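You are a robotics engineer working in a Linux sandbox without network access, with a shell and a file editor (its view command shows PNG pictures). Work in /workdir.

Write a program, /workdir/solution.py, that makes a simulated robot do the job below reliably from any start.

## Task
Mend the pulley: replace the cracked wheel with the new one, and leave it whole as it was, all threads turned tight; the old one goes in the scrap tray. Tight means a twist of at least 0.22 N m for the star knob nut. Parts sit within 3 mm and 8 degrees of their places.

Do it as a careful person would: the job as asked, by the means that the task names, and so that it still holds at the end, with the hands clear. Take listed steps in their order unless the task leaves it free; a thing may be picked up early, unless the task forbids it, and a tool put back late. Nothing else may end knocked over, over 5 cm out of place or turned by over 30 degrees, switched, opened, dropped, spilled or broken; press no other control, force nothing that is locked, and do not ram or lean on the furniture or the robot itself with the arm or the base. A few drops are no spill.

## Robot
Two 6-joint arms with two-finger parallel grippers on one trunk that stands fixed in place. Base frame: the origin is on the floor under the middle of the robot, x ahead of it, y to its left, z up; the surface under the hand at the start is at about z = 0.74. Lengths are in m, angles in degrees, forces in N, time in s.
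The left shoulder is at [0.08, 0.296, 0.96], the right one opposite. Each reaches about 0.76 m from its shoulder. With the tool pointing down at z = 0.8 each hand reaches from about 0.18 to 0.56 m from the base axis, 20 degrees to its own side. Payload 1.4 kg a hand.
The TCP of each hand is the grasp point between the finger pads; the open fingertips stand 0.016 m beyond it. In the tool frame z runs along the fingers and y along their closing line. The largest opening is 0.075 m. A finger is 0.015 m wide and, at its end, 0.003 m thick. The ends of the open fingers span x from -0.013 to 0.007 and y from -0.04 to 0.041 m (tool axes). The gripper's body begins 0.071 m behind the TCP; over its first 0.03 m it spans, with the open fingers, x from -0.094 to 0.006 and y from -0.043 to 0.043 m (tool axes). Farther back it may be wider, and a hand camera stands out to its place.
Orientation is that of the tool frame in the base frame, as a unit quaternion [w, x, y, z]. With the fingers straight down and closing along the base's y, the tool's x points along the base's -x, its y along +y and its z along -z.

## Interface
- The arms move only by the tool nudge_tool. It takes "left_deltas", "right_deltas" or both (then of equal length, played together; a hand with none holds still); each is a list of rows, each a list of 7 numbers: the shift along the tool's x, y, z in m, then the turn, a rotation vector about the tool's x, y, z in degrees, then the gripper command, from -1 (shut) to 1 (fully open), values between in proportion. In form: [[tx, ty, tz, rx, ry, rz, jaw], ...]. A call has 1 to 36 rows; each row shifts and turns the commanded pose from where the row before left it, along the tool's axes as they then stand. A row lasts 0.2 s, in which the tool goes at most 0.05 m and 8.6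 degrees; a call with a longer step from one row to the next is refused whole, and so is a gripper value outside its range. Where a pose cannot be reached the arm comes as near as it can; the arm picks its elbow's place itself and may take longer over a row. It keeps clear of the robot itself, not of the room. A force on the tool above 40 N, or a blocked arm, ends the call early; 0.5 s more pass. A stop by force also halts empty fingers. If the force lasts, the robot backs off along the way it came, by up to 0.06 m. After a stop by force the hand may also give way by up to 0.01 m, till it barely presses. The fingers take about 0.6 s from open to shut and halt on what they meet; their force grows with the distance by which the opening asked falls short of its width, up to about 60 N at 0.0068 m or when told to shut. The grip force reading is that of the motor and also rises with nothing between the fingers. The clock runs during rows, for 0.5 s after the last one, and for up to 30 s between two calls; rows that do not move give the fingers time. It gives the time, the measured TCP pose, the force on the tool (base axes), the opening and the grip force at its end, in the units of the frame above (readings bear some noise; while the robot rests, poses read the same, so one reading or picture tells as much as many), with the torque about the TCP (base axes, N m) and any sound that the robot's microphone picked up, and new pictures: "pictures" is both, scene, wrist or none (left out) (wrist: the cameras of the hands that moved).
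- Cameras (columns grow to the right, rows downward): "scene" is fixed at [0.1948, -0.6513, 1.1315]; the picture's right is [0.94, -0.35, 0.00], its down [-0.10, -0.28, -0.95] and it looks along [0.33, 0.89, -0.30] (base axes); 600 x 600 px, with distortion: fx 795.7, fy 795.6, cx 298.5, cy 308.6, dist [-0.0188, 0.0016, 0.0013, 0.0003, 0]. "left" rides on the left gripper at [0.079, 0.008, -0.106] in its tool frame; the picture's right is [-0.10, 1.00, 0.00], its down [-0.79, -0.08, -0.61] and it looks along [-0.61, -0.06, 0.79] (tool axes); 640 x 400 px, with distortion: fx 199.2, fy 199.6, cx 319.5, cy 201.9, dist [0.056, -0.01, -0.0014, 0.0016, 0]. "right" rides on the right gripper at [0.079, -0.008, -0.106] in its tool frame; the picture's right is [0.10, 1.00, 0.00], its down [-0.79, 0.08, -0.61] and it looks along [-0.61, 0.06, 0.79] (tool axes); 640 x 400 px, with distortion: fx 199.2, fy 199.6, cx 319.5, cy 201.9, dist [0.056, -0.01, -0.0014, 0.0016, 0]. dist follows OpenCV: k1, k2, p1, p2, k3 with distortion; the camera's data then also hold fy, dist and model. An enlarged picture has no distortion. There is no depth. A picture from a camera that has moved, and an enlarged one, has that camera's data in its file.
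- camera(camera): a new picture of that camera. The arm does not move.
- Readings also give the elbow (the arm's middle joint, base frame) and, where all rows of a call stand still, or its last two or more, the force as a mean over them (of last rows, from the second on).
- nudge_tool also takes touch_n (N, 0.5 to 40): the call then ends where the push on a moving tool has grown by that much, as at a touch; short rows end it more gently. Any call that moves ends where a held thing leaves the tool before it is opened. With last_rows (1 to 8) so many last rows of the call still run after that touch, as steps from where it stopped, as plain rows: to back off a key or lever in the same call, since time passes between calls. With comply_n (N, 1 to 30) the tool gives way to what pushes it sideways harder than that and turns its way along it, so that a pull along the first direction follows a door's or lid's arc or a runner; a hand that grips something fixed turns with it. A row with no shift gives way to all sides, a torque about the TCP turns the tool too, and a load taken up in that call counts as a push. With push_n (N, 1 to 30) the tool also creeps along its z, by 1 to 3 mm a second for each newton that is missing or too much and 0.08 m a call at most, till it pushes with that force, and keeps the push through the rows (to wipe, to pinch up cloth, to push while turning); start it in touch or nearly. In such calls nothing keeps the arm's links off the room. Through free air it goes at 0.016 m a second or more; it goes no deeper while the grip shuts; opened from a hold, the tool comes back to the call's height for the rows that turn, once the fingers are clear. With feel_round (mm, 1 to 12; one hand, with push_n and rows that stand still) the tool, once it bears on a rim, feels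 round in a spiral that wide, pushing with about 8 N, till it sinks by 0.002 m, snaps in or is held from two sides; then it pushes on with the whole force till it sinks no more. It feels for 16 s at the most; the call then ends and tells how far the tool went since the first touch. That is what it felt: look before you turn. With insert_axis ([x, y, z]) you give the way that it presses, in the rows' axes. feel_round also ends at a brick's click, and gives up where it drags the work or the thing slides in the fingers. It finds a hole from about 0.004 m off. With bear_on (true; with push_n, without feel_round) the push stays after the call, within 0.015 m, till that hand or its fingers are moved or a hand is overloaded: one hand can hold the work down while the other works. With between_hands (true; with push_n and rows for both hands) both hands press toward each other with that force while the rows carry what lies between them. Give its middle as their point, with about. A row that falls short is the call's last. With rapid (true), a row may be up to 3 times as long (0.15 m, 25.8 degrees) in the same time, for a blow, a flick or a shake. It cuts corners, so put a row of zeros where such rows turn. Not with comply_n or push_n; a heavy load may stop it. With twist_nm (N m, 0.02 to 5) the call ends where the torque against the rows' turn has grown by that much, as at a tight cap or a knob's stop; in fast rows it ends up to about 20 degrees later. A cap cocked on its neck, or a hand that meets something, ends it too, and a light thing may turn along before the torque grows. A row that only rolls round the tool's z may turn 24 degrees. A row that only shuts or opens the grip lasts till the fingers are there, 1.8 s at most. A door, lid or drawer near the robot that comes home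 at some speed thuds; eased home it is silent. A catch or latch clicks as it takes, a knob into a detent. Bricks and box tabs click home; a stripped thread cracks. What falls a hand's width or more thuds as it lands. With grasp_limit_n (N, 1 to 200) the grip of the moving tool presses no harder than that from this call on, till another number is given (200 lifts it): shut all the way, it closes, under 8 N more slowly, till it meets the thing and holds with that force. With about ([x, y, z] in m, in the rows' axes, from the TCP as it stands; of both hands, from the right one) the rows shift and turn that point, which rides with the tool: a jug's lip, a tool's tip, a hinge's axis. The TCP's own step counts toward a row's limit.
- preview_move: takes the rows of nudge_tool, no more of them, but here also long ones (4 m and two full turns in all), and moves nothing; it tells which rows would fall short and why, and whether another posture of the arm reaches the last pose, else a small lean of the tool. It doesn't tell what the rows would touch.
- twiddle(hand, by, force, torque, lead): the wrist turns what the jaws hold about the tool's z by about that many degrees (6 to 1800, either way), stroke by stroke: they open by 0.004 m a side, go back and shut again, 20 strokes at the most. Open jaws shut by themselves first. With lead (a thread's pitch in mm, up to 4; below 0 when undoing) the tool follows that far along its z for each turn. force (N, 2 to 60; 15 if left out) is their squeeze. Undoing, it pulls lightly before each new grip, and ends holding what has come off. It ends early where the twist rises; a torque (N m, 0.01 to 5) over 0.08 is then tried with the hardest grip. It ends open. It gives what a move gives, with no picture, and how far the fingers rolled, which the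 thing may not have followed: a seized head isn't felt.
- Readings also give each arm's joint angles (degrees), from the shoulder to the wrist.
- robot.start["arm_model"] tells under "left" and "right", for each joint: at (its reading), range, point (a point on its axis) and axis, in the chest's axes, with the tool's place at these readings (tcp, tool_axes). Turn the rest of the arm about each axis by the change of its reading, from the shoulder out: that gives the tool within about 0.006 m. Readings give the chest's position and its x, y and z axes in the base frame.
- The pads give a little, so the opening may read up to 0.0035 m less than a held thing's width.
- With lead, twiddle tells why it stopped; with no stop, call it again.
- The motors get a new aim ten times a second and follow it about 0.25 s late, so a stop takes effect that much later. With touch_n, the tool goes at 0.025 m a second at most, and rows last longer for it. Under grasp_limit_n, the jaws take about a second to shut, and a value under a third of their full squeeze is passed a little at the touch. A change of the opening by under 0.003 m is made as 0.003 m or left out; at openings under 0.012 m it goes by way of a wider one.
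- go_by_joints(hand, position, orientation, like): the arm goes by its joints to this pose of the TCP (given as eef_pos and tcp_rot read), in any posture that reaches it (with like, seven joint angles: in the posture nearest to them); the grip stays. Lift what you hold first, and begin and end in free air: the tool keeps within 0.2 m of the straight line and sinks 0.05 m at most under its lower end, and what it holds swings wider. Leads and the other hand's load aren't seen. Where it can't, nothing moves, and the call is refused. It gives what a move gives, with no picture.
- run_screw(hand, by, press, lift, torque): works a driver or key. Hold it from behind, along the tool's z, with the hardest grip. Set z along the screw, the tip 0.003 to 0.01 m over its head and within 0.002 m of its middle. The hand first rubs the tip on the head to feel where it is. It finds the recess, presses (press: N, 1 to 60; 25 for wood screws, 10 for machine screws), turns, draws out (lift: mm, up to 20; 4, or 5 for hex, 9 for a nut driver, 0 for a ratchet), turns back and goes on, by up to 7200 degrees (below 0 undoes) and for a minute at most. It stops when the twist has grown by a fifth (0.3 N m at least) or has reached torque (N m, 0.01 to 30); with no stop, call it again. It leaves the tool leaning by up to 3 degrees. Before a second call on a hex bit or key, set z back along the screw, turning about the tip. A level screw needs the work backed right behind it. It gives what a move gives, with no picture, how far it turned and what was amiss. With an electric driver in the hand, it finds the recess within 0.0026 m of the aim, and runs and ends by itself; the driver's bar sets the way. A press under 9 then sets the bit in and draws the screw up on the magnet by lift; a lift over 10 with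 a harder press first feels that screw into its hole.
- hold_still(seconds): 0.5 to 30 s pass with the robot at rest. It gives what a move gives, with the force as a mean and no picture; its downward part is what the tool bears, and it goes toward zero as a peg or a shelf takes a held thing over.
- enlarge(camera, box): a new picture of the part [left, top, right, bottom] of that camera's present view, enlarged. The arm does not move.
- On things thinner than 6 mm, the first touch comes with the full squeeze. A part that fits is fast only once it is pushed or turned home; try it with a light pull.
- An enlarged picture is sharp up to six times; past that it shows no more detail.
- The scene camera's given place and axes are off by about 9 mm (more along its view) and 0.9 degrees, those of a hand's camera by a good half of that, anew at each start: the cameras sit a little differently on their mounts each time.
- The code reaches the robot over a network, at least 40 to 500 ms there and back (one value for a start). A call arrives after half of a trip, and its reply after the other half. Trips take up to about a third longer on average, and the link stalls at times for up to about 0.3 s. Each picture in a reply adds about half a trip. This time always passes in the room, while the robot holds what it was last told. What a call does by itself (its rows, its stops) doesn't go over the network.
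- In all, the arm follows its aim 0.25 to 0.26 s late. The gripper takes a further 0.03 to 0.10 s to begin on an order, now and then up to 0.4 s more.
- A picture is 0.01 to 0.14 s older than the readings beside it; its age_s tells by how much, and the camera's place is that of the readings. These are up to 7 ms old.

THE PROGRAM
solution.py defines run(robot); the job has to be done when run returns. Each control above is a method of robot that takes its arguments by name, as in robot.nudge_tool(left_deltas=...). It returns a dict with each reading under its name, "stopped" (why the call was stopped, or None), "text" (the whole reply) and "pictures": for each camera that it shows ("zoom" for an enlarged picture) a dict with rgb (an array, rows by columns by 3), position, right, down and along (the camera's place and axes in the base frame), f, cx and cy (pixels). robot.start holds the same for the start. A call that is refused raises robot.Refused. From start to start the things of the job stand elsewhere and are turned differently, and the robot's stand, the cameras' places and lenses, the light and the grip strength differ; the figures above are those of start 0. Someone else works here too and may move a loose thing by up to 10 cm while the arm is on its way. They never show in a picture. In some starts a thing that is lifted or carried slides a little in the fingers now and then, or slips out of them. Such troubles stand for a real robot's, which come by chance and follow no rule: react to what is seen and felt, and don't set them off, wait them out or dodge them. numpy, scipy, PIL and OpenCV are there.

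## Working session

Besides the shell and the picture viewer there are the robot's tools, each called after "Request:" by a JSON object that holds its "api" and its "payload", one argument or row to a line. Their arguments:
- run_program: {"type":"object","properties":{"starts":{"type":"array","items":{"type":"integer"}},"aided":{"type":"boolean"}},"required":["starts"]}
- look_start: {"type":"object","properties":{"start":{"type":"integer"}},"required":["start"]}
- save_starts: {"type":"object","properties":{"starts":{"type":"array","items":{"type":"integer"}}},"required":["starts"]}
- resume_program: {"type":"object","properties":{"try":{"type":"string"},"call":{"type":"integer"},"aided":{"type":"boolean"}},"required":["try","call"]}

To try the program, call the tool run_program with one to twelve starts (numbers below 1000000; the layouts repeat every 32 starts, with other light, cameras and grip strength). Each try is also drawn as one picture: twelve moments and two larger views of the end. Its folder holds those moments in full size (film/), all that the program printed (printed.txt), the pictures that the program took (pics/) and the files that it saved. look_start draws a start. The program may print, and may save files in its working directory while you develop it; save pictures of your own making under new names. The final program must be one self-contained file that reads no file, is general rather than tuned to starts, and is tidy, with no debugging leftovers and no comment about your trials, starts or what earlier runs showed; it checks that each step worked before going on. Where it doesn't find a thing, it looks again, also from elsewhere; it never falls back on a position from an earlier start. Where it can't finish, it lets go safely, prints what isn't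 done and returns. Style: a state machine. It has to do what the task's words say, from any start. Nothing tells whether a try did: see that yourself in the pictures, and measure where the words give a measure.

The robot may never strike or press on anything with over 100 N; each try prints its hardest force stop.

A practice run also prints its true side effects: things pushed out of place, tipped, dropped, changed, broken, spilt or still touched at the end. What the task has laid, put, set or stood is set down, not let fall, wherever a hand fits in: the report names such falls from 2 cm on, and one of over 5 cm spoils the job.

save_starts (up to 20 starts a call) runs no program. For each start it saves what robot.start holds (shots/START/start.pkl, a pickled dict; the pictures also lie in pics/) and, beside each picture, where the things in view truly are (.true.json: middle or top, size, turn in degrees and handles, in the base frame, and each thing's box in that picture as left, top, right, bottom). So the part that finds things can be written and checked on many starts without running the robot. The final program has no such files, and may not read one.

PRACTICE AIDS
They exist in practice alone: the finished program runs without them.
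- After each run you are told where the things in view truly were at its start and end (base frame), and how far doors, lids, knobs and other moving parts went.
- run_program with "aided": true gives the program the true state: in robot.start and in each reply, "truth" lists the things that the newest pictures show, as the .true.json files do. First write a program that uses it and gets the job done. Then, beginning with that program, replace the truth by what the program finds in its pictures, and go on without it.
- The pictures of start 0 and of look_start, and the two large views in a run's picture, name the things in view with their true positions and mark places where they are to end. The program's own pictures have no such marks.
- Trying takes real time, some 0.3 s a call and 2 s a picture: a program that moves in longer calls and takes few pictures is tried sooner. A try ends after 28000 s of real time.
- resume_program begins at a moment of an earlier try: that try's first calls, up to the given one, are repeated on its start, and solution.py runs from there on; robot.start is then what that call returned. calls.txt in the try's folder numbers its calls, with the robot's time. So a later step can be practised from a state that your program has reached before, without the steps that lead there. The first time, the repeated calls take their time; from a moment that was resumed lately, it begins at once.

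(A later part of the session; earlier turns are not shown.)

```bash
cd /workdir && cat src/e_bench.py
```

```text
# ----------------------------------------------------------------------------------------------
# The bench: what lies where, kept up to date by looking
# ----------------------------------------------------------------------------------------------

RESTING = spread_of(2.0, 0.1, 0.2, 3.0)
LYING = spread_of(1.5, 0.3, 2.0, 3.0)
ON_STUD = spread_of(0.5, 1.5, 1.5, 1.0)
LOOSE = spread_of(1.5, 1.5, 2.5, 3.0)


class Bench:
    def __init__(self, robot):
        self.robot = robot
        self.left, self.right = Arm(robot, "left"), Arm(robot, "right")
        self.board = Thing("board", board_slabs())
        self.base = Thing("base", base_slabs(), period=180)
        self.old_wheel = Thing("cracked wheel", wheel_slabs(29, "olive"), 0, WHEEL_SEAT, 58, 10, 9)
        self.new_wheel = Thing("new wheel", wheel_slabs(29, "white"), 0, WHEEL_SEAT, 58, 10, 9)
        self.small_wheel = Thing("small wheel", wheel_slabs(23, "black"), 1, WHEEL_SEAT)
        self.cover = Thing("cover", cover_slabs(), None, COVER_SEAT, 48, 2.5, 8.5, period=180)
        self.tray = Thing("scrap tray", tray_slabs(), waist=12, period=90)
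        self.spacers = [Thing("spacer %d" % (k + 1), spacer_slabs(), k, SPACER_SEAT, 22, 6, 4) for k in (0, 1)]
        self.washers = [Thing("washer %d" % (k + 1), washer_slabs(), k, WASHER_SEAT, 26, 2, 2) for k in (0, 1)]
        self.knobs = [Thing("knob %d" % (k + 1), knob_slabs(), k, KNOB_SEAT, 36, 14, 10, period=60) for k in (0, 1)]
        self.things = [self.board, self.base, self.old_wheel, self.new_wheel, self.small_wheel, self.cover, self.tray,
                       *self.spacers, *self.washers, *self.knobs]
        self.stack = []             # the base and what sits on its studs
        self.rest = None            # the cover's pose while it is off the block
        self.views = []             # the pictures of the last look

    def mounted(self, thing, height=None):
        """The pose of a part on its stud, at its seat unless another height is given. Stud 0 bears the large wheel."""
        along = 0.0 if thing.stud is None else STUD_OFFSET * (1 - 2 * thing.stud)
        return self.base.pose @ pose((0, along, thing.seat if height is None else height))

    def assume_whole(self, yaw=0.0):
        self.board.pose, self.base.pose = np.eye(4), upright((0, 0, 0), yaw)
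        self.stack = [self.base, self.old_wheel, self.small_wheel, self.cover, *self.spacers, *self.washers, *self.knobs]
        for thing in self.stack[1:]:
            thing.pose = self.mounted(thing)

    def solids(self, tool, gap, skip=()):
        """All that can hide something from the camera of a hand with this pose and opening."""
        solids = [(tool, planes, 1.2, None) for planes in hand_solids(gap)]
        for thing in self.things:
            if thing.known and thing not in skip:
                T = thing.pose if thing.grip is None else tool @ thing.grip
                solids += [(T, slab.planes, 0.5 if thing is self.board else 1.0, slab) for slab in thing.solids]
        return solids

    def look(self, arm, at=None, times=1.0):
        """Take a picture, and one enlarged so many times about the point `at`, and place the hand by them."""
        if times <= 1.3 and arm.fresh and self.views and self.views[0].rgb is arm.fresh["rgb"] and self.views[0].gap:
            return
        self.views = [arm.snapshot()]
        if times > 1.3:
            self.views.append(arm.enlarged(self.views[0], apply(inverse(arm.camera), at), times))
        fit = self.fit_hand(arm, [self.board], arm.spread())
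        if fit.support < 0.65 and fit.count > 60:
            arm.unsettle(4.0)
            fit = self.fit_hand(arm, [self.board], arm.spread())
        if fit.support >= 0.5:
            arm.learn(fit)
        if arm.load is not None:
            arm.load.pose = arm.tool @ arm.load.grip
        for view in self.views:
            view.tool, view.gap, view.camera = arm.tool, arm.gap, arm.camera @ self.creep(view)
        if fit.support < 0.7: log('   (look %.2f %d)' % (fit.support, fit.count))

    def creep(self, view):
        """How the camera moved between the first picture of a look and this one."""
        return inverse(self.views[0].told) @ view.told

    def fit_hand(self, arm, marks, spread):
        placed = [(thing.pose, slab) for thing in marks for slab in thing.slabs]

        def shots(tool):
            camera = tool @ inverse(arm.mount)
            edges = visible_edges(placed, camera[:3, 3], self.solids(tool, arm.gap))
            return [(view, camera @ self.creep(view), edges) for view in self.views]
        return fit_pose(shots, arm.tool, spread, sign=-1, rounds=2 if np.trace(spread) < 8 else 5)

    def fit_things(self, things, prior, spread, rounds=3):
        """Fit things to the pictures of the last look as one rigid whole; `prior` is a pose of the first."""
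        offsets = [np.eye(4)] + [inverse(things[0].pose) @ thing.pose for thing in things[1:]]
        others = [self.solids(view.tool, view.gap, skip=things) for view in self.views]
        if len(things) == 1 and not things[0].period:
            spread = held_fixed(spread, np.r_[0, 0, 0, prior[:3, 2]])

        def shots(T):
            own = [(T @ at, slab.planes, 0.3, slab) for thing, at in zip(things, offsets) for slab in thing.solids]
            placed = [(T @ at, slab) for thing, at in zip(things, offsets) for slab in thing.slabs]
            return [(view, view.camera, visible_edges(placed, view.camera[:3, 3], own + solids))
                    for view, solids in zip(self.views, others)]
        return fit_pose(shots, prior, spread, rounds=rounds)

    def fit_block(self):
        """Follow the block, which has a little play between its cleats."""
        plates = [thing for thing in (self.base, self.cover) if thing in self.stack]
        level = upright((*self.base.place[:2], 0), yaw_of(self.base.pose))
        fit = self.fit_things(plates, level, spread_of(0.7, 0.1, 0.1, 0.6), rounds=2)
        if fit.support > 0.5:
            change = fit.pose @ inverse(self.base.pose)
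            for thing in self.stack:
                thing.pose = fit.pose if thing is self.base else change @ thing.pose

    def watch_load(self, arm, closely=True):
        """Look at how the load sits in the fingers.

        One view tells distance poorly, so the distance is kept unless the thing is seen to have slid.
        """
        thing = arm.load
        self.look(arm, thing.middle, min(2.5, 115 / thing.radius) if closely else 1.0)
        sight = unit(thing.middle - arm.camera[:3, 3])
        fit = self.fit_things([thing], thing.pose, held_fixed(LOOSE, np.r_[sight, 0, 0, 0]))
        change = difference(fit.pose, thing.pose)
        if fit.support < 0.6 or norm(change[:3]) > 1.5 or norm(change[3:5]) > 5:
            if not closely:
                return self.watch_load(arm)
            for prior, spread in ((fit.pose, LOOSE), (thing.pose, spread_of(5, 5, 10, 10))):
                slid = self.fit_things([thing], prior, spread, rounds=4)
                log('      slid? %.2f against %.2f' % (slid.support, fit.support), difference(slid.pose, thing.pose))
                fit = slid if slid.support > fit.support + 0.05 else fit
        log('   load', '%.2f %d' % (fit.support, fit.count), fit.pose[:3, 3], 'change', difference(fit.pose, thing.pose), tru(self, thing))
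        if fit.support > 0.5:
            thing.pose, thing.grip = fit.pose, inverse(arm.tool) @ fit.pose

    def sight(self, arm, thing, spread=None, closely=True):
        """Look at a thing and tell whether it is about where it was; one that is hidden is taken to be."""
        if spread is None:
            spread = RESTING if lean_of(thing.pose) < 5 else LYING
        self.look(arm, thing.middle, min(3.0, 110 / thing.radius) if closely else 1.0)
        if thing in self.stack:
            self.fit_block()
        fit = self.fit_things([thing], thing.pose, spread)
        if fit.count < 20 * len(self.views):
            log('   hidden', thing.name, fit.count, tru(self, thing))
            return True
        if fit.support < 0.7:
            shifted_off = self.fit_things([thing], thing.pose, spread + spread_of(3, 0, 0, 10))
            fit = shifted_off if shifted_off.support > fit.support + 0.03 else fit
        log('   sight', thing.name, '%.2f %d' % (fit.support, fit.count), fit.pose[:3, 3], 'lean %.1f' % lean_of(fit.pose), tru(self, thing))
        if fit.support < 0.62 and not closely:
            return self.sight(arm, thing, spread)
        if fit.support < 0.5:
            return False
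        thing.pose = upright((*fit.pose[:2, 3], thing.place[2]), yaw_of(fit.pose)) if spread is RESTING else fit.pose
        return True

    def expect(self, arm, thing, spread=None, closely=True):
        if not self.sight(arm, thing, spread, closely):
            thing.lost = True
            raise Trouble("the %s is not where it should be" % thing.name)

    def lying_about(self):
        return [thing for thing in self.things[2:] if thing.known and thing.grip is None and thing not in self.stack]

    def in_sight(self, arm, tool, thing):
        """Whether the hand's camera sees most of a thing while the tool has this pose."""
        camera, points = tool @ inverse(arm.mount), apply(thing.pose, thing.vertices)
        local = apply(inverse(camera), points)
        seen = self.views[0].shows(local, self.views[0].project(local))
        seen &= unhidden(points, camera[:3, 3], self.solids(tool, arm.gap, skip=[thing, self.board]))
        return seen.mean() > 0.6 and unit(thing.middle - camera[:3, 3])[2] < -0.5

    def take_stock(self, arm, things):
        """See that those of the things that are in sight have not been moved."""
        for thing in things:
            if self.in_sight(arm, arm.tool, thing):
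                self.expect(arm, thing, closely=False)

    def calibrate(self, arm):
        """Find where the fingers are in the hand's camera."""
        shots = []
        for opening in (16.0, FULL_OPENING):
            arm.set_jaw(opening, picture=True)
            view = arm.snapshot()
            shots += [(view, arm.gap), (arm.enlarged(view, arm.mount[:3, 3], 3.5), arm.gap)]
        fit = fit_fingers(shots, arm.mount)
        log('calibrate %.2f' % fit.support, difference(fit.pose, arm.mount))
        if fit.support < 0.7:
            return False
        arm.mount = fit.pose
        return True

    def find_block(self, arm):
        """Set up the board frame from one picture of the hand's camera, trying several guesses at the wrist's error."""
        self.views = [arm.snapshot()]
        trials = []
        for wrist in ((0, 0), (4, 0), (-4, 0), (0, 4), (0, -4), (8, 0), (-8, 0)):
            arm.start_over(np.eye(4), wrist)
            for middle in red_patches(self.views[0], arm.camera, BOARD_HEIGHT + 35)[:2]:
                arm.board = pose((*middle, BOARD_HEIGHT))
                trials.append((self.first_fit(arm), arm.board, wrist))
                log('   first fit %.2f %d' % (trials[-1][0].support, trials[-1][0].count), middle, wrist)
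            if any(fit.support > 0.69 for fit, _, _ in trials):
                break
        if not any(fit.support > 0.6 for fit, _, _ in trials):
            arm.start_over(np.eye(4))
            return False
        fit, board, wrist = max(trials, key=lambda trial: trial[0].support)
        arm.start_over(board, wrist)
        arm.learn(fit)
        return True

    def first_fit(self, arm):
        """Fit the hand's pose, given that the block is seen within a few millimetres of where it is expected."""
        tool, spread = arm.tool, arm.spread()
        lever = np.c_[np.eye(3), np.radians(np.cross(np.eye(3), [0, 0, 35] - tool[:3, 3])).T]
        sight = unit([0, 0, 35] - arm.camera[:3, 3])
        seen = lever.T @ (np.eye(3) - np.outer(sight, sight)) @ lever / 6.0 ** 2
        return self.fit_hand(arm, [self.board, self.base, self.cover], np.linalg.inv(np.linalg.inv(spread) + seen))
```

```bash
cd /workdir && cat src/f_hands.py
```

```text
# ----------------------------------------------------------------------------------------------
# Handling: paths, grips, setting down, and lowering onto the studs
# ----------------------------------------------------------------------------------------------

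TILTS = (14, 18, 22, 26, 30, 34)
CRUISE = 30.0           # at this height a hand passes over any loose part
FEELING = ((0, 0), (0, 0), (0, 0), (-1.2, 0), (1.2, 0), (0, 1.2), (0, -1.2))    # where a stud is felt for, in turn


class Hands(Bench):
    def obstacles(self, skip=()):
        """(pose, upright slab, height of its top) for everything that a hand could run into."""
        found = []
        for thing in self.things:
            for slab in thing.solids if thing.pose is not None and thing.grip is None and thing not in skip else []:
                corners = apply(thing.pose, slab.vertices)
                if lean_of(thing.pose) < 5:
                    found.append((thing.pose, slab, corners[:, 2].max()))
                else:
                    shadow = Slab(corners[ConvexHull(corners[:, :2]).vertices, :2], 0, 1, slab.colour, hollow=True)
                    found.append((np.eye(4), shadow, corners[:, 2].max()))
        return found

    def floor_at(self, points, skip=(), margin=0.0):
        """The height of the highest thing under each point, or within a margin of it."""
        x, y = points[:, 0], points[:, 1]
        floor = np.where((BOARD_X[0] < x) & (x < BOARD_X[1]) & (BOARD_Y[0] < y) & (y < BOARD_Y[1]), 0.0, TABLE)
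        for T, slab, top in self.obstacles(skip):
            floor = np.where(slab.distance(apply(inverse(T), points)) < margin, np.maximum(floor, top), floor)
        return floor

    @staticmethod
    def body(arm):
        """Points on the hand and its load, in the tool frame."""
        if arm.load is None:
            return hand_points(arm.jaw)
        skin = arm.load.skin[::4]
        return np.vstack([hand_points(arm.gap), apply(arm.load.grip, np.vstack([skin, skin * (0.4, 0.4, 1)]))])

    @staticmethod
    def headroom(points, obstacles, aside=12.0, over=12.0):
        """How far these points have to rise to pass over everything."""
        rise = CRUISE - points[:, 2].min()
        for T, slab, top in obstacles:
            near = slab.distance(apply(inverse(T), points)) < aside
            if near.any():
                rise = max(rise, top + over - points[near, 2].min())
        return max(rise, 0.0)

    @staticmethod
    def clearance(points, obstacles):
        """The least gap between these points and anything that they would have to come down beside."""
        gap = 50.0
        for T, slab, top in obstacles:
            low = points[points[:, 2] < top - 0.5]
            if len(low):
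                gap = min(gap, slab.distance(apply(inverse(T), low)).min())
        return gap

    def glide(self, arm, goal, picture=True):
        """Go to a pose, or to the lowest free one above it, as low as what lies on the way allows."""
        body, obstacles, start = self.body(arm), self.obstacles(), arm.tool
        way = difference(goal, start)
        count = max(1, math.ceil(norm(way[:2]) / 14), math.ceil(norm(way[3:]) / 6))
        path = [between(start, goal, k / count) for k in range(count + 1)]
        needs = np.array([tool[2, 3] + self.headroom(apply(tool, body), obstacles) for tool in path])
        apart = np.abs(np.arange(count + 1) - np.arange(count + 1)[:, None])
        heights = (needs - 12 * np.maximum(apart - 1, 0)).max(1)
        if not arm.rise_to(heights[0] - 2):
            raise Trouble("the %s hand could not rise" % arm.side)
        path = [shifted(tool, (0, 0, height - tool[2, 3])) for tool, height in zip(path, heights)]
        if arm.travel(path[1:] + [shifted(goal, (0, 0, needs[-1] - goal[2, 3]))], stride=20, picture=picture):
            raise Trouble("the %s hand was stopped on its way" % arm.side)

    @staticmethod
    def swing_to(arm, point):
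        """The heading that the arm has of itself at a point."""
        away = point[:2] - apply(inverse(arm.board), arm.chain.points[0])[:2]
        return math.degrees(math.atan2(away[1], away[0]))

    def side_pose(self, arm, x, y, z, heading):
        """A pose given in the base frame for the left arm, mirrored for the right one."""
        sign = 1 if arm is self.left else -1
        return inverse(arm.board) @ pose((x, sign * y, z), attitude(sign * heading, 0))

    def park(self, arm):
        """Take a hand up and away to its own side."""
        if not arm.parked:
            arm.rise_to(125)
            way = [self.side_pose(arm, 290, 300, 930, 0), self.side_pose(arm, 160, 470, 900, 55)]
            arm.parked = not arm.travel(way, stride=28)

    def use(self, arm):
        """Give the board to one arm."""
        self.park(self.right if arm is self.left else self.left)
        if arm.parked:
            arm.parked = False
            arm.travel([self.side_pose(arm, 290, 300, 930, 0)], stride=28)
        return arm

    def overlook(self, arm, point, height=160.0, turns=(0,)):
        """Look down on a point of the board from a height, turned aside if the arm allows."""
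        swing = self.swing_to(arm, point)
        for back in np.arange(0.3 * height, 400, 25):
            for heading, tilt in ((swing + turned, tilt) for turned in turns for tilt in (10, 16, 22, 28)):
                tool = pose(np.r_[point[:2], height] - turn([0, 0, heading]) @ (back, 0, 0), attitude(heading, tilt))
                if arm.ease(tool) > 8:
                    if arm.jaw != FULL_OPENING and arm.load is None:
                        arm.set_jaw(FULL_OPENING)
                    self.glide(arm, tool)
                    return
        raise Trouble("the %s hand cannot look there" % arm.side)

    @staticmethod
    def opening_for(thing):
        return min(thing.width + 18, FULL_OPENING)

    @staticmethod
    def gripping(thing, T, heading, tilt):
        """The tool's pose for a good grip on an upright thing with the pose T."""
        return reaching(apply(T, (0, 0, thing.waist)), thing.depth, heading, tilt)

    def merit(self, arm, thing, tool, lift=45.0):
        """How much room a grip leaves the open fingers, and how much reach it leaves the arm; below 0 too little."""
        room = self.clearance(apply(tool, hand_points(self.opening_for(thing))), self.obstacles(skip=[thing]))
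        return room if room < 0 else min(room, 10.0, 0.7 * arm.ease(tool), 0.7 * arm.ease(shifted(tool, lift * UP)) + 2)

    def best_way(self, arm, thing, T, tilt):
        """(merit, heading) of the best way for the fingers to hold an upright thing with the pose T."""
        swing = self.swing_to(arm, T[:3, 3])
        turns = (0, 15, -15, 30, -30, 45, -45, 60, -60, 80, -80)
        if thing is self.cover:
            turns = [wrap(yaw_of(T) - yaw_of(self.base.pose) - 90 - swing)]
        lift = max(45.0, STUD_TOP + 14 - T[2, 3]) if norm(T[:2, 3]) < 60 else 45.0
        best = (-np.inf, swing)
        for turned in turns:
            if best[0] < 10 - abs(turned) / 100:
                tool = self.gripping(thing, T, swing + turned, tilt)
                best = max(best, (self.merit(arm, thing, tool, lift) - abs(turned) / 100, swing + turned))
        return best

    def plan_grip(self, arm, thing, goal):
        """(merit, tool pose) of a grip on an upright thing that suits both its place and its goal."""
        plans = []
        for tilt in TILTS:
            merit, heading = self.best_way(arm, thing, thing.pose, tilt)
            plans.append((min(merit, self.best_way(arm, thing, goal, tilt)[0]) - (tilt - TILTS[0]) / 40, heading, tilt))
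        merit, heading, tilt = max(plans)
        return merit, self.gripping(thing, thing.pose, heading, tilt)

    def choose_rest(self):
        """Settle where the cover lies while it is off the block: across the two rails, and within easy reach."""
        rests = [upright((-near, RAIL_Y - 0.6 * near, RAIL_TOP), yaw_of(self.base.pose)) for near in (0, 8, 16, 24)]
        self.rest = max(rests, key=lambda rest: min(4.0, self.best_way(self.left, self.cover, rest, TILTS[0])[0]))

    def room_at(self, points, thing):
        """How far points lie from all other things and from the cover's rest."""
        others = self.obstacles([thing]) + [(self.rest, self.cover.slabs[-1], RAIL_TOP)]
        return np.min([slab.distance(apply(inverse(T), points)) for T, slab, _ in others], axis=0)

    def free_spot(self, thing, near, arms):
        """A free place on the board, or else on the table before it, that all these arms reach, close to a point."""
        before = BOARD_X[0] - thing.radius - 26
        xs, ys = np.meshgrid(np.r_[before, np.arange(BOARD_X[0] + thing.radius + 16, 100, 10)], np.arange(-330, 331, 10))
        spots = np.c_[xs.ravel(), ys.ravel(), np.where(xs.ravel() == before, TABLE, 0.0)]
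        spots = spots[self.room_at(spots, thing) > thing.radius + 24]
        costs = np.linalg.norm(spots[:, :2] - near[:2], axis=1) + 2 * np.maximum(spots[:, 0] + 60, 0) - 8 * spots[:, 2]
        tried = []
        for spot in spots[np.argsort(costs)]:
            if all(norm(spot - other) > 25 for other in tried):
                tried.append(spot)
                if all(self.best_way(arm, thing, pose(spot), 26)[0] > 6 for arm in arms):
                    return pose(spot)
        raise Trouble("there is no room for the %s" % thing.name)

    def neighbours(self, thing, T):
        """The loose things that may have been shoved into the way of a thing with the pose T."""
        return [other for other in self.lying_about() if other is not thing
                and norm(other.place[:2] - T[:2, 3]) < 110 + other.radius + thing.radius]

    def pick(self, arm, thing, merit, tool):
        """Take a thing in the fingers with the tool at this pose, and lift it clear."""
        log('pick', thing.name, arm.side, 'merit %.1f heading %.0f tilt %.0f' % (merit, heading_of(tool), tilt_of(tool)))
        if merit < 0:
            raise Trouble("the %s cannot be reached" % thing.name)
        middle, yaw, flat, on_block = thing.middle, yaw_of(thing.pose), lean_of(thing.pose) < 5, thing in self.stack

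        def grip(above=0.0):
            turned = wrap(yaw_of(thing.pose) - yaw, 180) if thing is self.cover else 0.0
            return shifted(swung(tool, middle, turned), thing.middle - middle + above * UP)
        if arm.jaw != self.opening_for(thing):
            arm.set_jaw(self.opening_for(thing))
        over = thing.top - apply(tool, hand_points(arm.jaw))[:, 2].min()
        self.glide(arm, grip(over + 22))
        self.expect(arm, thing, closely=False)
        self.take_stock(arm, self.neighbours(thing, thing.pose))
        arm.home_in(grip(over + 3), 1.5, 3.0, 2.0)
        self.expect(arm, thing)
        arm.home_in(grip(), 1.2, 1.5, 0.8)
        log('   at', difference(arm.tool, grip()), 'F', arm.force)
        self.close_on(arm, thing, picture=True)
        self.note_grip(arm, spread_of(2.0, 0.1, 1.5, 3.0) if flat else LOOSE)
        if not arm.rise_to(arm.tool[2, 3] + (STUD_TOP + 4 - thing.place[2] if on_block else 8)):
            raise Trouble("the %s does not lift" % thing.name)

    def note_grip(self, arm, spread):
        """See how the load sits in the fingers while it still rests where it lay."""
        thing, resting = arm.load, arm.load.pose
        self.look(arm, thing.middle, min(2.5, 115 / thing.radius))
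        fit = self.fit_things([thing], resting, spread)
        log('   gripped %.2f' % fit.support, difference(fit.pose, resting))
        thing.pose = fit.pose if fit.support > 0.5 else resting
        thing.grip = inverse(arm.tool) @ thing.pose

    def close_on(self, arm, thing, **options):
        arm.set_jaw(0, **options)
        log('   gap %.1f' % arm.gap)
        if not thing.width - 5 < arm.gap < thing.width + 2.5:
            arm.set_jaw(self.opening_for(thing))
            thing.lost = True
            raise Trouble("the fingers missed the %s" % thing.name)
        thing.grip, arm.load = inverse(arm.tool) @ thing.pose, thing
        thing.grip[1, 3] -= apply(thing.grip, (0, 0, thing.waist))[1]
        if thing in self.stack:
            self.stack.remove(thing)

    def let_go(self, arm):
        thing, arm.load = arm.load, None
        thing.grip = None
        arm.set_jaw(self.opening_for(thing))

    def holding_at(self, arm, T, heading=None):
        """The tool's pose that puts its load at T. An upright, round load is turned to suit a heading."""
        tool = T @ inverse(arm.load.grip)
        if heading is None or arm.load is self.cover:
            return tool
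        return swung(tool, T[:3, 3], wrap(heading - heading_of(tool)))

    def press_down(self, arm, goal, heading):
        """Lower the load until it bears on something. Tells how high above the goal that is."""
        for _ in range(16):
            tool = self.holding_at(arm, goal, heading)
            above = arm.tool[2, 3] - tool[2, 3]
            if arm.force[2] > PRESSING or arm.strain[2] < -14 or (above < 0.3 and arm.force[2] > 2) or above < -3:
                break
            step = arm.correction(tool)
            step[2] = -np.clip(above + 1.5, 3, 8)
            arm.gently(step)
            log('   down', arm.load.place, 'F', arm.force, 'strain', arm.strain[:3])
        return arm.load.place[2] - goal[2, 3]

    def lay_down(self, arm, goal, heading=None):
        """Put the load down at a pose and take the hand up."""
        thing, hover = arm.load, self.holding_at(arm, shifted(goal, max(CRUISE - goal[2, 3], 22) * UP), heading)
        unseen = [other for other in self.neighbours(thing, goal) if not self.in_sight(arm, hover, other)]
        lookouts = [shifted(hover, (x, 0, z)) for z in (40, 80) for x in (0, 50, -50) if unseen]
        shown = [sum(self.in_sight(arm, tool, other) for other in unseen) * (arm.ease(tool) > 3) for tool in lookouts]
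        if any(shown):
            self.glide(arm, lookouts[np.argmax(shown)])
            self.take_stock(arm, unseen)
        self.glide(arm, hover)
        self.watch_load(arm, closely=False)
        self.take_stock(arm, self.neighbours(thing, goal))
        arm.home_in(self.holding_at(arm, shifted(goal, 9 * UP), heading), 2.5, 4.0, 3.0)
        if self.press_down(arm, goal, heading) > 6:
            raise Trouble("something is in the way of the %s" % thing.name)
        self.let_go(arm)
        arm.rise_to(thing.top + 30)

    def set_down(self, arm, goal):
        """Put the load down upright, and see that it stands there."""
        thing = arm.load
        self.lay_down(arm, goal, self.best_way(arm, thing, goal, tilt_of(arm.tool))[1])
        thing.pose = upright((*thing.place[:2], goal[2, 3]), yaw_of(thing.pose))
        self.expect(arm, thing, closely=False)

    def rest_for(self, thing, near, arm):
        return self.rest if thing is self.cover else self.free_spot(thing, near, [arm])

    def take(self, arm, thing, goal):
        self.pick(self.use(arm), thing, *self.plan_grip(arm, thing, goal))

    def move(self, arm, thing, goal):
        self.take(arm, thing, goal)
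        self.set_down(arm, goal)

    def line_up(self, arm, heading):
        """Hold the load a little over the tip of its stud."""
        self.glide(arm, self.holding_at(arm, self.mounted(arm.load, STUD_TOP + 12), heading))
        self.watch_load(arm, closely=False)
        self.fit_block()
        arm.home_in(self.holding_at(arm, self.mounted(arm.load, STUD_TOP + 6), heading), 2.0, 2.0, 2.0)

    def lower_onto(self, arm, heading, seat, aside):
        """Lower the lined-up load along its stud, aiming a little aside. Tells whether it got down to this seat."""
        thing = arm.load
        self.watch_load(arm)
        self.fit_block()
        tip, goal = (shifted(self.mounted(thing, height), (*aside, 0)) for height in (STUD_TOP + 0.5, seat))
        arm.creep_down(self.holding_at(arm, tip, heading))
        if self.press_down(arm, goal, heading) > 1.2 or thing in self.knobs:
            self.watch_load(arm)
            self.fit_block()
        miss = difference(thing.pose, self.mounted(thing, seat))
        log('   landed', miss[:3], 'aside', aside)
        return miss[2] < (1.2 if thing in self.knobs else 2.0) and norm(miss[:2]) < 5

    def slip_on(self, arm):
        """Put the load on the block, down to its seat, and see that it sits there."""
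        thing = arm.load
        _, heading = self.best_way(arm, thing, self.mounted(thing), tilt_of(arm.tool))
        self.line_up(arm, heading)
        for aside in FEELING:
            if self.lower_onto(arm, heading, thing.seat, aside):
                break
            arm.rise_to(arm.tool[2, 3] + STUD_TOP + 3 - thing.place[2])
        else:
            raise Trouble("the %s does not go on" % thing.name)
        self.let_go(arm)
        thing.pose = self.mounted(thing)
        self.stack.append(thing)
        arm.rise_to(STUD_TOP + 28)
        self.expect(arm, thing, ON_STUD)
        log('   seated', difference(thing.pose, self.mounted(thing)))
        if not self.seated(thing):
            thing.lost = True
            raise Trouble("the %s does not sit right" % thing.name)
        thing.pose = upright((*thing.place[:2], thing.seat), yaw_of(thing.pose))

    def seated(self, thing):
        miss = difference(thing.pose, self.mounted(thing))
        return thing in self.stack and norm(miss[:2]) < 2.5 and abs(miss[2]) < 2.0 and lean_of(thing.pose) < 5
```

```bash
cd /workdir && cat src/g_knobs.py src/h_job.py
```

```text
# ----------------------------------------------------------------------------------------------
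# The knobs: the tilted hand turns them stroke by stroke about their own upright axis
# ----------------------------------------------------------------------------------------------

PITCH = 1.25
THREAD_END = 55.4       # the height of a knob that has only just taken the thread
ON_THREAD = spread_of(0.15, 1.0, 0.4, 8.0)
TIGHT = 0.22            # in newton metres


class Threads(Hands):
    def plan_strokes(self, arm, knob):
        """(middle heading, sweep, tilt) of the longest stroke that the arm makes with ease."""
        swing, plans = self.swing_to(arm, self.mounted(knob)[:3, 3]), []
        for sweep in (120, 90, 60):
            for tilt in TILTS:
                ease = min(arm.ease(self.gripping(knob, self.mounted(knob, height), swing + side * sweep / 2, tilt))
                           for side in (-1, 0, 1) for height in (THREAD_END, STUD_TOP + 14))
                plans.append((min(ease, 10) + sweep / 30 - tilt / 40, swing, sweep, tilt))
        return max(plans)[1:]

    def reach_around(self, arm, knob, heading, tilt):
        """Bring the open fingers to the top of a knob on its stud, unless they are about it already."""
        if norm(arm.tool[:3, 3] - knob.middle) > 20:
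            arm.set_jaw(self.opening_for(knob))
            self.glide(arm, shifted(self.gripping(knob, knob.pose, heading, tilt), 32 * UP))
            self.expect(arm, knob, ON_THREAD + spread_of(0, 0, 0, 15))
            arm.home_in(shifted(self.gripping(knob, knob.pose, heading, tilt), 19 * UP), 1.5, 3.0, 3.0)

    def regrip(self, arm, knob, heading, tilt):
        """With the open fingers about the knob, swing to a heading, see where the knob is, and take it."""
        tool = self.gripping(knob, knob.pose, heading, tilt)
        back = wrap(heading_of(arm.tool) - heading)
        count = max(1, math.ceil(abs(back) / 8))
        arm.travel([swung(tool, knob.place, back * (1 - k / count), 0) for k in range(1, count + 1)], swing=8.2, picture=True)
        self.expect(arm, knob, ON_THREAD, closely=False)
        arm.home_in(self.gripping(knob, knob.pose, heading, tilt), 1.5, 1.8, 2.0, tries=5)
        self.close_on(arm, knob)

    def stroke(self, arm, angle, lift=0.0, pace=8.0, **options):
        """Turn the held knob about its stud, aiming `lift` higher than the thread takes it."""
        tool, axis = arm.tool, self.mounted(arm.load)[:3, 3]
        turns = np.linspace(0, angle, math.ceil(abs(angle) / pace) + 1)
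        stopped = arm.follow([swung(tool, axis, a, a / 360 * PITCH + lift * min(k, 2) / 2) for k, a in enumerate(turns)],
                             **options)
        turned = wrap(heading_of(arm.tool) - heading_of(tool))
        log('   stroke %.0f' % turned, bool(stopped), 'Tz', arm.torque[2], 'rise %.1f' % (arm.tool[2, 3] - tool[2, 3]), 'F', arm.force)
        return turned, stopped

    def leave_on_stud(self, arm, height):
        knob = arm.load
        self.let_go(arm)
        knob.pose = upright(self.mounted(knob, height)[:3, 3], yaw_of(knob.pose))
        self.stack.append(knob)

    def comes_free(self, arm, level):
        """Pull lightly on the held knob. Tells whether the hand rose from this level and left the block behind."""
        arm.shift([0, 0, arm.unloaded[2] + 12 - arm.strain[2], 0, 0, 0], least=2)
        log('   pull %.1f' % (arm.tool[2, 3] - level), arm.force)
        if arm.tool[2, 3] > level + 3.5:
            foot = self.mounted(arm.load, 0.0)[:3, 3]
            self.look(arm, foot + COVER_SEAT * UP, 2.0)
            fit = self.fit_things([self.base, self.cover], self.base.pose, spread_of(0.7, 2.0, 2.0, 0.6))
            log('   block %.2f' % fit.support, difference(fit.pose, self.base.pose))
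            if apply(fit.pose @ inverse(self.base.pose), foot)[2] < 2:
                return True
        arm.shift([0, 0, arm.unloaded[2] - arm.strain[2], 0, 0, 0], least=2)
        return False

    def unscrew(self, arm, knob):
        """Turn a knob off its stud; it ends in the fingers."""
        middle, sweep, tilt = self.plan_strokes(arm, knob)
        log('unscrew', knob.name, middle, sweep, tilt)
        self.reach_around(arm, knob, middle - sweep / 2, tilt)
        for _ in range(2400 // sweep):
            self.regrip(arm, knob, middle - sweep / 2, tilt)
            height, level = knob.place[2], arm.tool[2, 3]
            near_end = height + sweep / 360 * PITCH > THREAD_END - 0.3
            turned, _ = self.stroke(arm, sweep, 6.0 if near_end else 0.0, twist_nm=0.45)
            if near_end and self.comes_free(arm, level):
                return
            self.leave_on_stud(arm, height + turned / 360 * PITCH)
        raise Trouble("the %s does not come off" % knob.name)

    def start_thread(self, arm):
        """Set the held knob on its stud and turn it until the thread holds it."""
        middle, sweep, _ = self.plan_strokes(arm, arm.load)
        heading = middle + sweep / 2
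        self.line_up(arm, heading)
        for aside in FEELING:
            if self.lower_onto(arm, heading, THREAD_END - 0.3, aside) or not self.comes_free(arm, arm.tool[2, 3]):
                level = arm.tool[2, 3]
                self.stroke(arm, -sweep, twist_nm=0.25)
                if not self.comes_free(arm, level):
                    return self.leave_on_stud(arm, THREAD_END)
                self.line_up(arm, heading)
        raise Trouble("the %s does not take the thread" % arm.load.name)

    def twist(self, arm):
        """The torque about the stud with which the hand drives the held knob home, joint friction included."""
        lever = (arm.tool[:3, 3] - self.mounted(arm.load)[:3, 3]) @ arm.board[:3, :3].T / 1000
        return arm.torque[2] + np.cross(lever, arm.force)[2]

    def screw_down(self, arm, knob):
        """Run a knob down its thread and turn it tight."""
        middle, sweep, tilt = self.plan_strokes(arm, knob)
        self.reach_around(arm, knob, middle + sweep / 2, tilt)
        idle = [0.1]
        for _ in range(2400 // sweep):
            self.regrip(arm, knob, middle + sweep / 2, tilt)
            height = knob.place[2]
            turned, stopped = self.stroke(arm, -sweep, pace=4.0 if height < KNOB_SEAT + 1.3 else 8.0, twist_nm=0.25)
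            height += turned / 360 * PITCH
            if not stopped and height > KNOB_SEAT + 1:
                idle.append(self.twist(arm))
            self.leave_on_stud(arm, height)
            if stopped and height < KNOB_SEAT + 1.2:
                self.regrip(arm, knob, middle + 25, tilt)
                tight = self.tighten(arm, np.median(idle))
                self.leave_on_stud(arm, KNOB_SEAT)
                if tight:
                    return
        raise Trouble("the %s does not come tight" % knob.name)

    def tighten(self, arm, idle):
        """Turn on in small steps until the twist is well over the least that counts as tight."""
        twists = [0.0, 0.0]
        for _ in range(24):
            self.stroke(arm, -2.0)
            twists.append(self.twist(arm) - idle)
            log('      twist %.2f idle %.2f' % (twists[-1], idle))
            if min(twists[-3:]) > 1.5 * TIGHT and np.mean(twists[-3:]) > 1.9 * TIGHT:
                return True
        return False


# ----------------------------------------------------------------------------------------------
# The job as a state machine
# ----------------------------------------------------------------------------------------------

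class State(enum.Enum):
    """Each state is carried out by the method of its name, which gives the next state."""

    SURVEY = "find the block, the new wheel and the scrap tray"
    KNOBS_OFF = "unscrew the knobs"
    STRIP = "take off the washers, the cover and the spacer"
    SCRAP = "put the cracked wheel in the scrap tray"
    REBUILD = "put on the new wheel, the spacer, the cover and the washers"
    KNOBS_ON = "screw the knobs on tight"
    INSPECT = "check the result"
    RECOVER = "take stock after trouble"
    GIVE_UP = "let go safely"
    DONE = "done"


STEPS = list(State)[:7]
MOST_FAILURES = 8
FIRST_LOOKS = [((400, 170, 930), -15), ((380, 290, 950), 0), ((380, 40, 950), -35), ((330, 170, 980), -15)]
PARTS_ROW = np.array([-75.0, 100.0])


class Job(Retrieval):
    def __init__(self, robot):
        super().__init__(robot)
        self.step = State.SURVEY        # the step in hand, to which RECOVER goes back
        self.started = []               # the knobs that were felt to have taken their threads
        self.tight = []                 # the knobs that were turned tight

    def run(self):
        state, failures = State.SURVEY, collections.Counter()
        while state is not State.DONE:
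            if state in STEPS:
                self.step = state
            log('==', state.name)
            try:
                state = getattr(self, state.name.lower())()
            except (Trouble, self.robot.Refused, np.linalg.LinAlgError) as trouble:
                print("%s: %s" % (state.name, trouble))
                log('!!TROUBLE', state.name, trouble)
                failures[self.step] += 1
                if state is State.GIVE_UP:
                    return
                state = State.RECOVER if failures[self.step] < MOST_FAILURES else State.GIVE_UP

    def survey(self):
        self.assume_whole()
        self.meet_board(self.left)
        for point in ((-20, 60), (20, 0)):
            self.overlook(self.left, point)
            self.look(self.left, (0, 0, 20), 2.0)
        self.assume_whole(max((0, 180), key=self.wheels_match))
        self.fit_block()
        self.choose_rest()
        self.meet_board(self.right)
        for point in ((0, -80), (10, -220)):
            self.overlook(self.right, point)
            self.look(self.right, (*point, 0), 1.7)
        for thing in (self.tray, self.new_wheel):
            for fit in self.spot(thing, (10, -220), 150, 0.45, fallen=False)[:1]:
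                self.note_pose(thing, fit.pose)
        for thing in (self.tray, self.new_wheel):
            if not thing.known:
                self.find(thing)
        self.insist_on_all()
        return State.KNOBS_OFF

    def meet_board(self, arm):
        """Let an arm find its own fingers and the block. The right one looks where the left one saw it."""
        self.use(arm)
        for k, (place, heading) in enumerate(FIRST_LOOKS):
            if arm is self.left:
                arm.travel([inverse(arm.board) @ pose(place, attitude(heading, 22))])
            else:
                arm.start_over(self.left.board)
                self.overlook(arm, (0, -20 * k), 170 + 10 * k)
            if self.calibrate(arm) and self.find_block(arm):
                log('met', arm.side, arm.board[:3, 3])
                return
        raise Trouble("the %s hand does not see the block" % arm.side)

    def wheels_match(self, yaw):
        """How well the last look agrees with the block lying this way round."""
        self.assume_whole(yaw)
        wheels = [self.old_wheel, self.small_wheel]
        support = self.fit_things(wheels, self.old_wheel.pose, spread_of(0.7, 0.2, 0.2, 0.1)).support
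        log('way', yaw, support)
        return support

    def knobs_off(self):
        for knob in self.knobs:
            if knob in self.stack:
                self.unscrew(self.use(self.left), knob)
                self.set_down(self.left, self.free_spot(knob, PARTS_ROW, [self.left]))
        return State.STRIP

    def strip(self):
        for thing in (*self.washers, self.cover, self.spacers[0]):
            if thing in self.stack:
                self.move(self.left, thing, self.rest_for(thing, PARTS_ROW, self.left))
        return State.SCRAP

    def hand_over(self, thing, giver, taker):
        """Lay a thing on the board where both arms reach it."""
        self.move(giver, thing, self.free_spot(thing, thing.place, [giver, taker]))

    def in_tray(self):
        return self.tray.pose @ pose((0, 0, TRAY_FLOOR))

    def scrapped(self):
        return np.abs(apply(inverse(self.in_tray()), self.old_wheel.place)).max() < 28

    def scrap(self):
        wheel = self.old_wheel
        if not self.scrapped():
            arm = self.left if self.plan_grip(self.left, wheel, self.in_tray())[0] > 3 else self.right
            if arm is self.right and (wheel in self.stack or self.plan_grip(arm, wheel, self.in_tray())[0] < 2):
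                self.hand_over(wheel, self.left, self.right)
            self.take(arm, wheel, self.in_tray())
            _, heading = self.best_way(arm, wheel, self.in_tray(), tilt_of(arm.tool))
            self.glide(arm, self.holding_at(arm, shifted(self.in_tray(), 36 * UP), heading))
            self.expect(arm, self.tray)
            self.set_down(arm, self.in_tray())
        return State.REBUILD

    def fetch(self, thing):
        """Get a part into the left hand."""
        if thing.place[1] < -60 and self.plan_grip(self.left, thing, self.mounted(thing))[0] < 3:
            self.hand_over(thing, self.right, self.left)
        self.take(self.left, thing, self.mounted(thing))

    def rebuild(self):
        for thing in (self.new_wheel, self.spacers[0], self.cover, *self.washers):
            if not self.seated(thing):
                self.fetch(thing)
                self.slip_on(self.left)
        return State.KNOBS_ON

    def knobs_on(self):
        for knob in self.knobs:
            if knob not in self.stack:
                self.fetch(knob)
            elif knob not in self.started:
                self.unscrew(self.use(self.left), knob)
            if self.left.load is knob:
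                self.start_thread(self.left)
                self.started.append(knob)
            if knob not in self.tight:
                self.screw_down(self.use(self.left), knob)
                self.tight.append(knob)
        return State.INSPECT

    def inspect(self):
        self.overlook(self.use(self.left), self.base.place, 130)
        for knob in self.knobs:
            self.expect(self.left, knob, ON_THREAD)
            if not self.seated(knob):
                self.tight.remove(knob)
                return State.KNOBS_ON
        self.overlook(self.use(self.right), self.tray.place)
        self.expect(self.right, self.tray, closely=False)
        self.expect(self.right, self.old_wheel)
        if not self.scrapped():
            return State.SCRAP
        self.park(self.right)
        print("The pulley is mended, its knobs are tight and the cracked wheel lies in the scrap tray.")
        return State.DONE

    def recover(self):
        if self.step is State.SURVEY:
            return State.SURVEY
        arm = self.right if self.left.parked else self.left
        place = arm.tool[:3, 3]
        self.back_off(arm)
        self.find_lost()
        self.check_around(place)
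        if arm.load is not None:
            self.find_lost()
            self.put_away(arm)
        self.tidy()
        return self.step if self.scrapped() else min(self.step, State.SCRAP, key=STEPS.index)

    def back_off(self, arm):
        """Take a hand up, leaving a knob behind if its thread holds it."""
        thing = arm.load
        if thing in self.knobs and norm(thing.place - self.mounted(thing, THREAD_END - 1.5)[:3, 3]) < 4.5:
            if not self.comes_free(arm, arm.tool[2, 3]):
                self.leave_on_stud(arm, thing.place[2])
        arm.rise_to(STUD_TOP + 35)

    def put_away(self, arm):
        """Get a hand empty. The cover goes on its studs while something lies across its rails."""
        thing = arm.load
        if thing is self.cover and not all(self.lies_well(other) for other in self.neighbours(thing, self.rest)):
            self.slip_on(arm)
        elif thing is not None:
            self.set_down(arm, self.rest_for(thing, thing.place, arm))

    def give_up(self):
        print("Not done: %s." % "; ".join(step.value for step in STEPS[STEPS.index(self.step):]))
        arm = self.right if self.left.parked else self.left
        try:
            self.back_off(arm)
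            self.put_away(arm)
        except Trouble:
            if arm.load is not None:
                self.press_down(arm, shifted(arm.load.pose, (TABLE - arm.load.top) * UP), None)
                self.let_go(arm)
        self.park(arm)
        return State.DONE


def run(robot):
    Job(robot).run()
```

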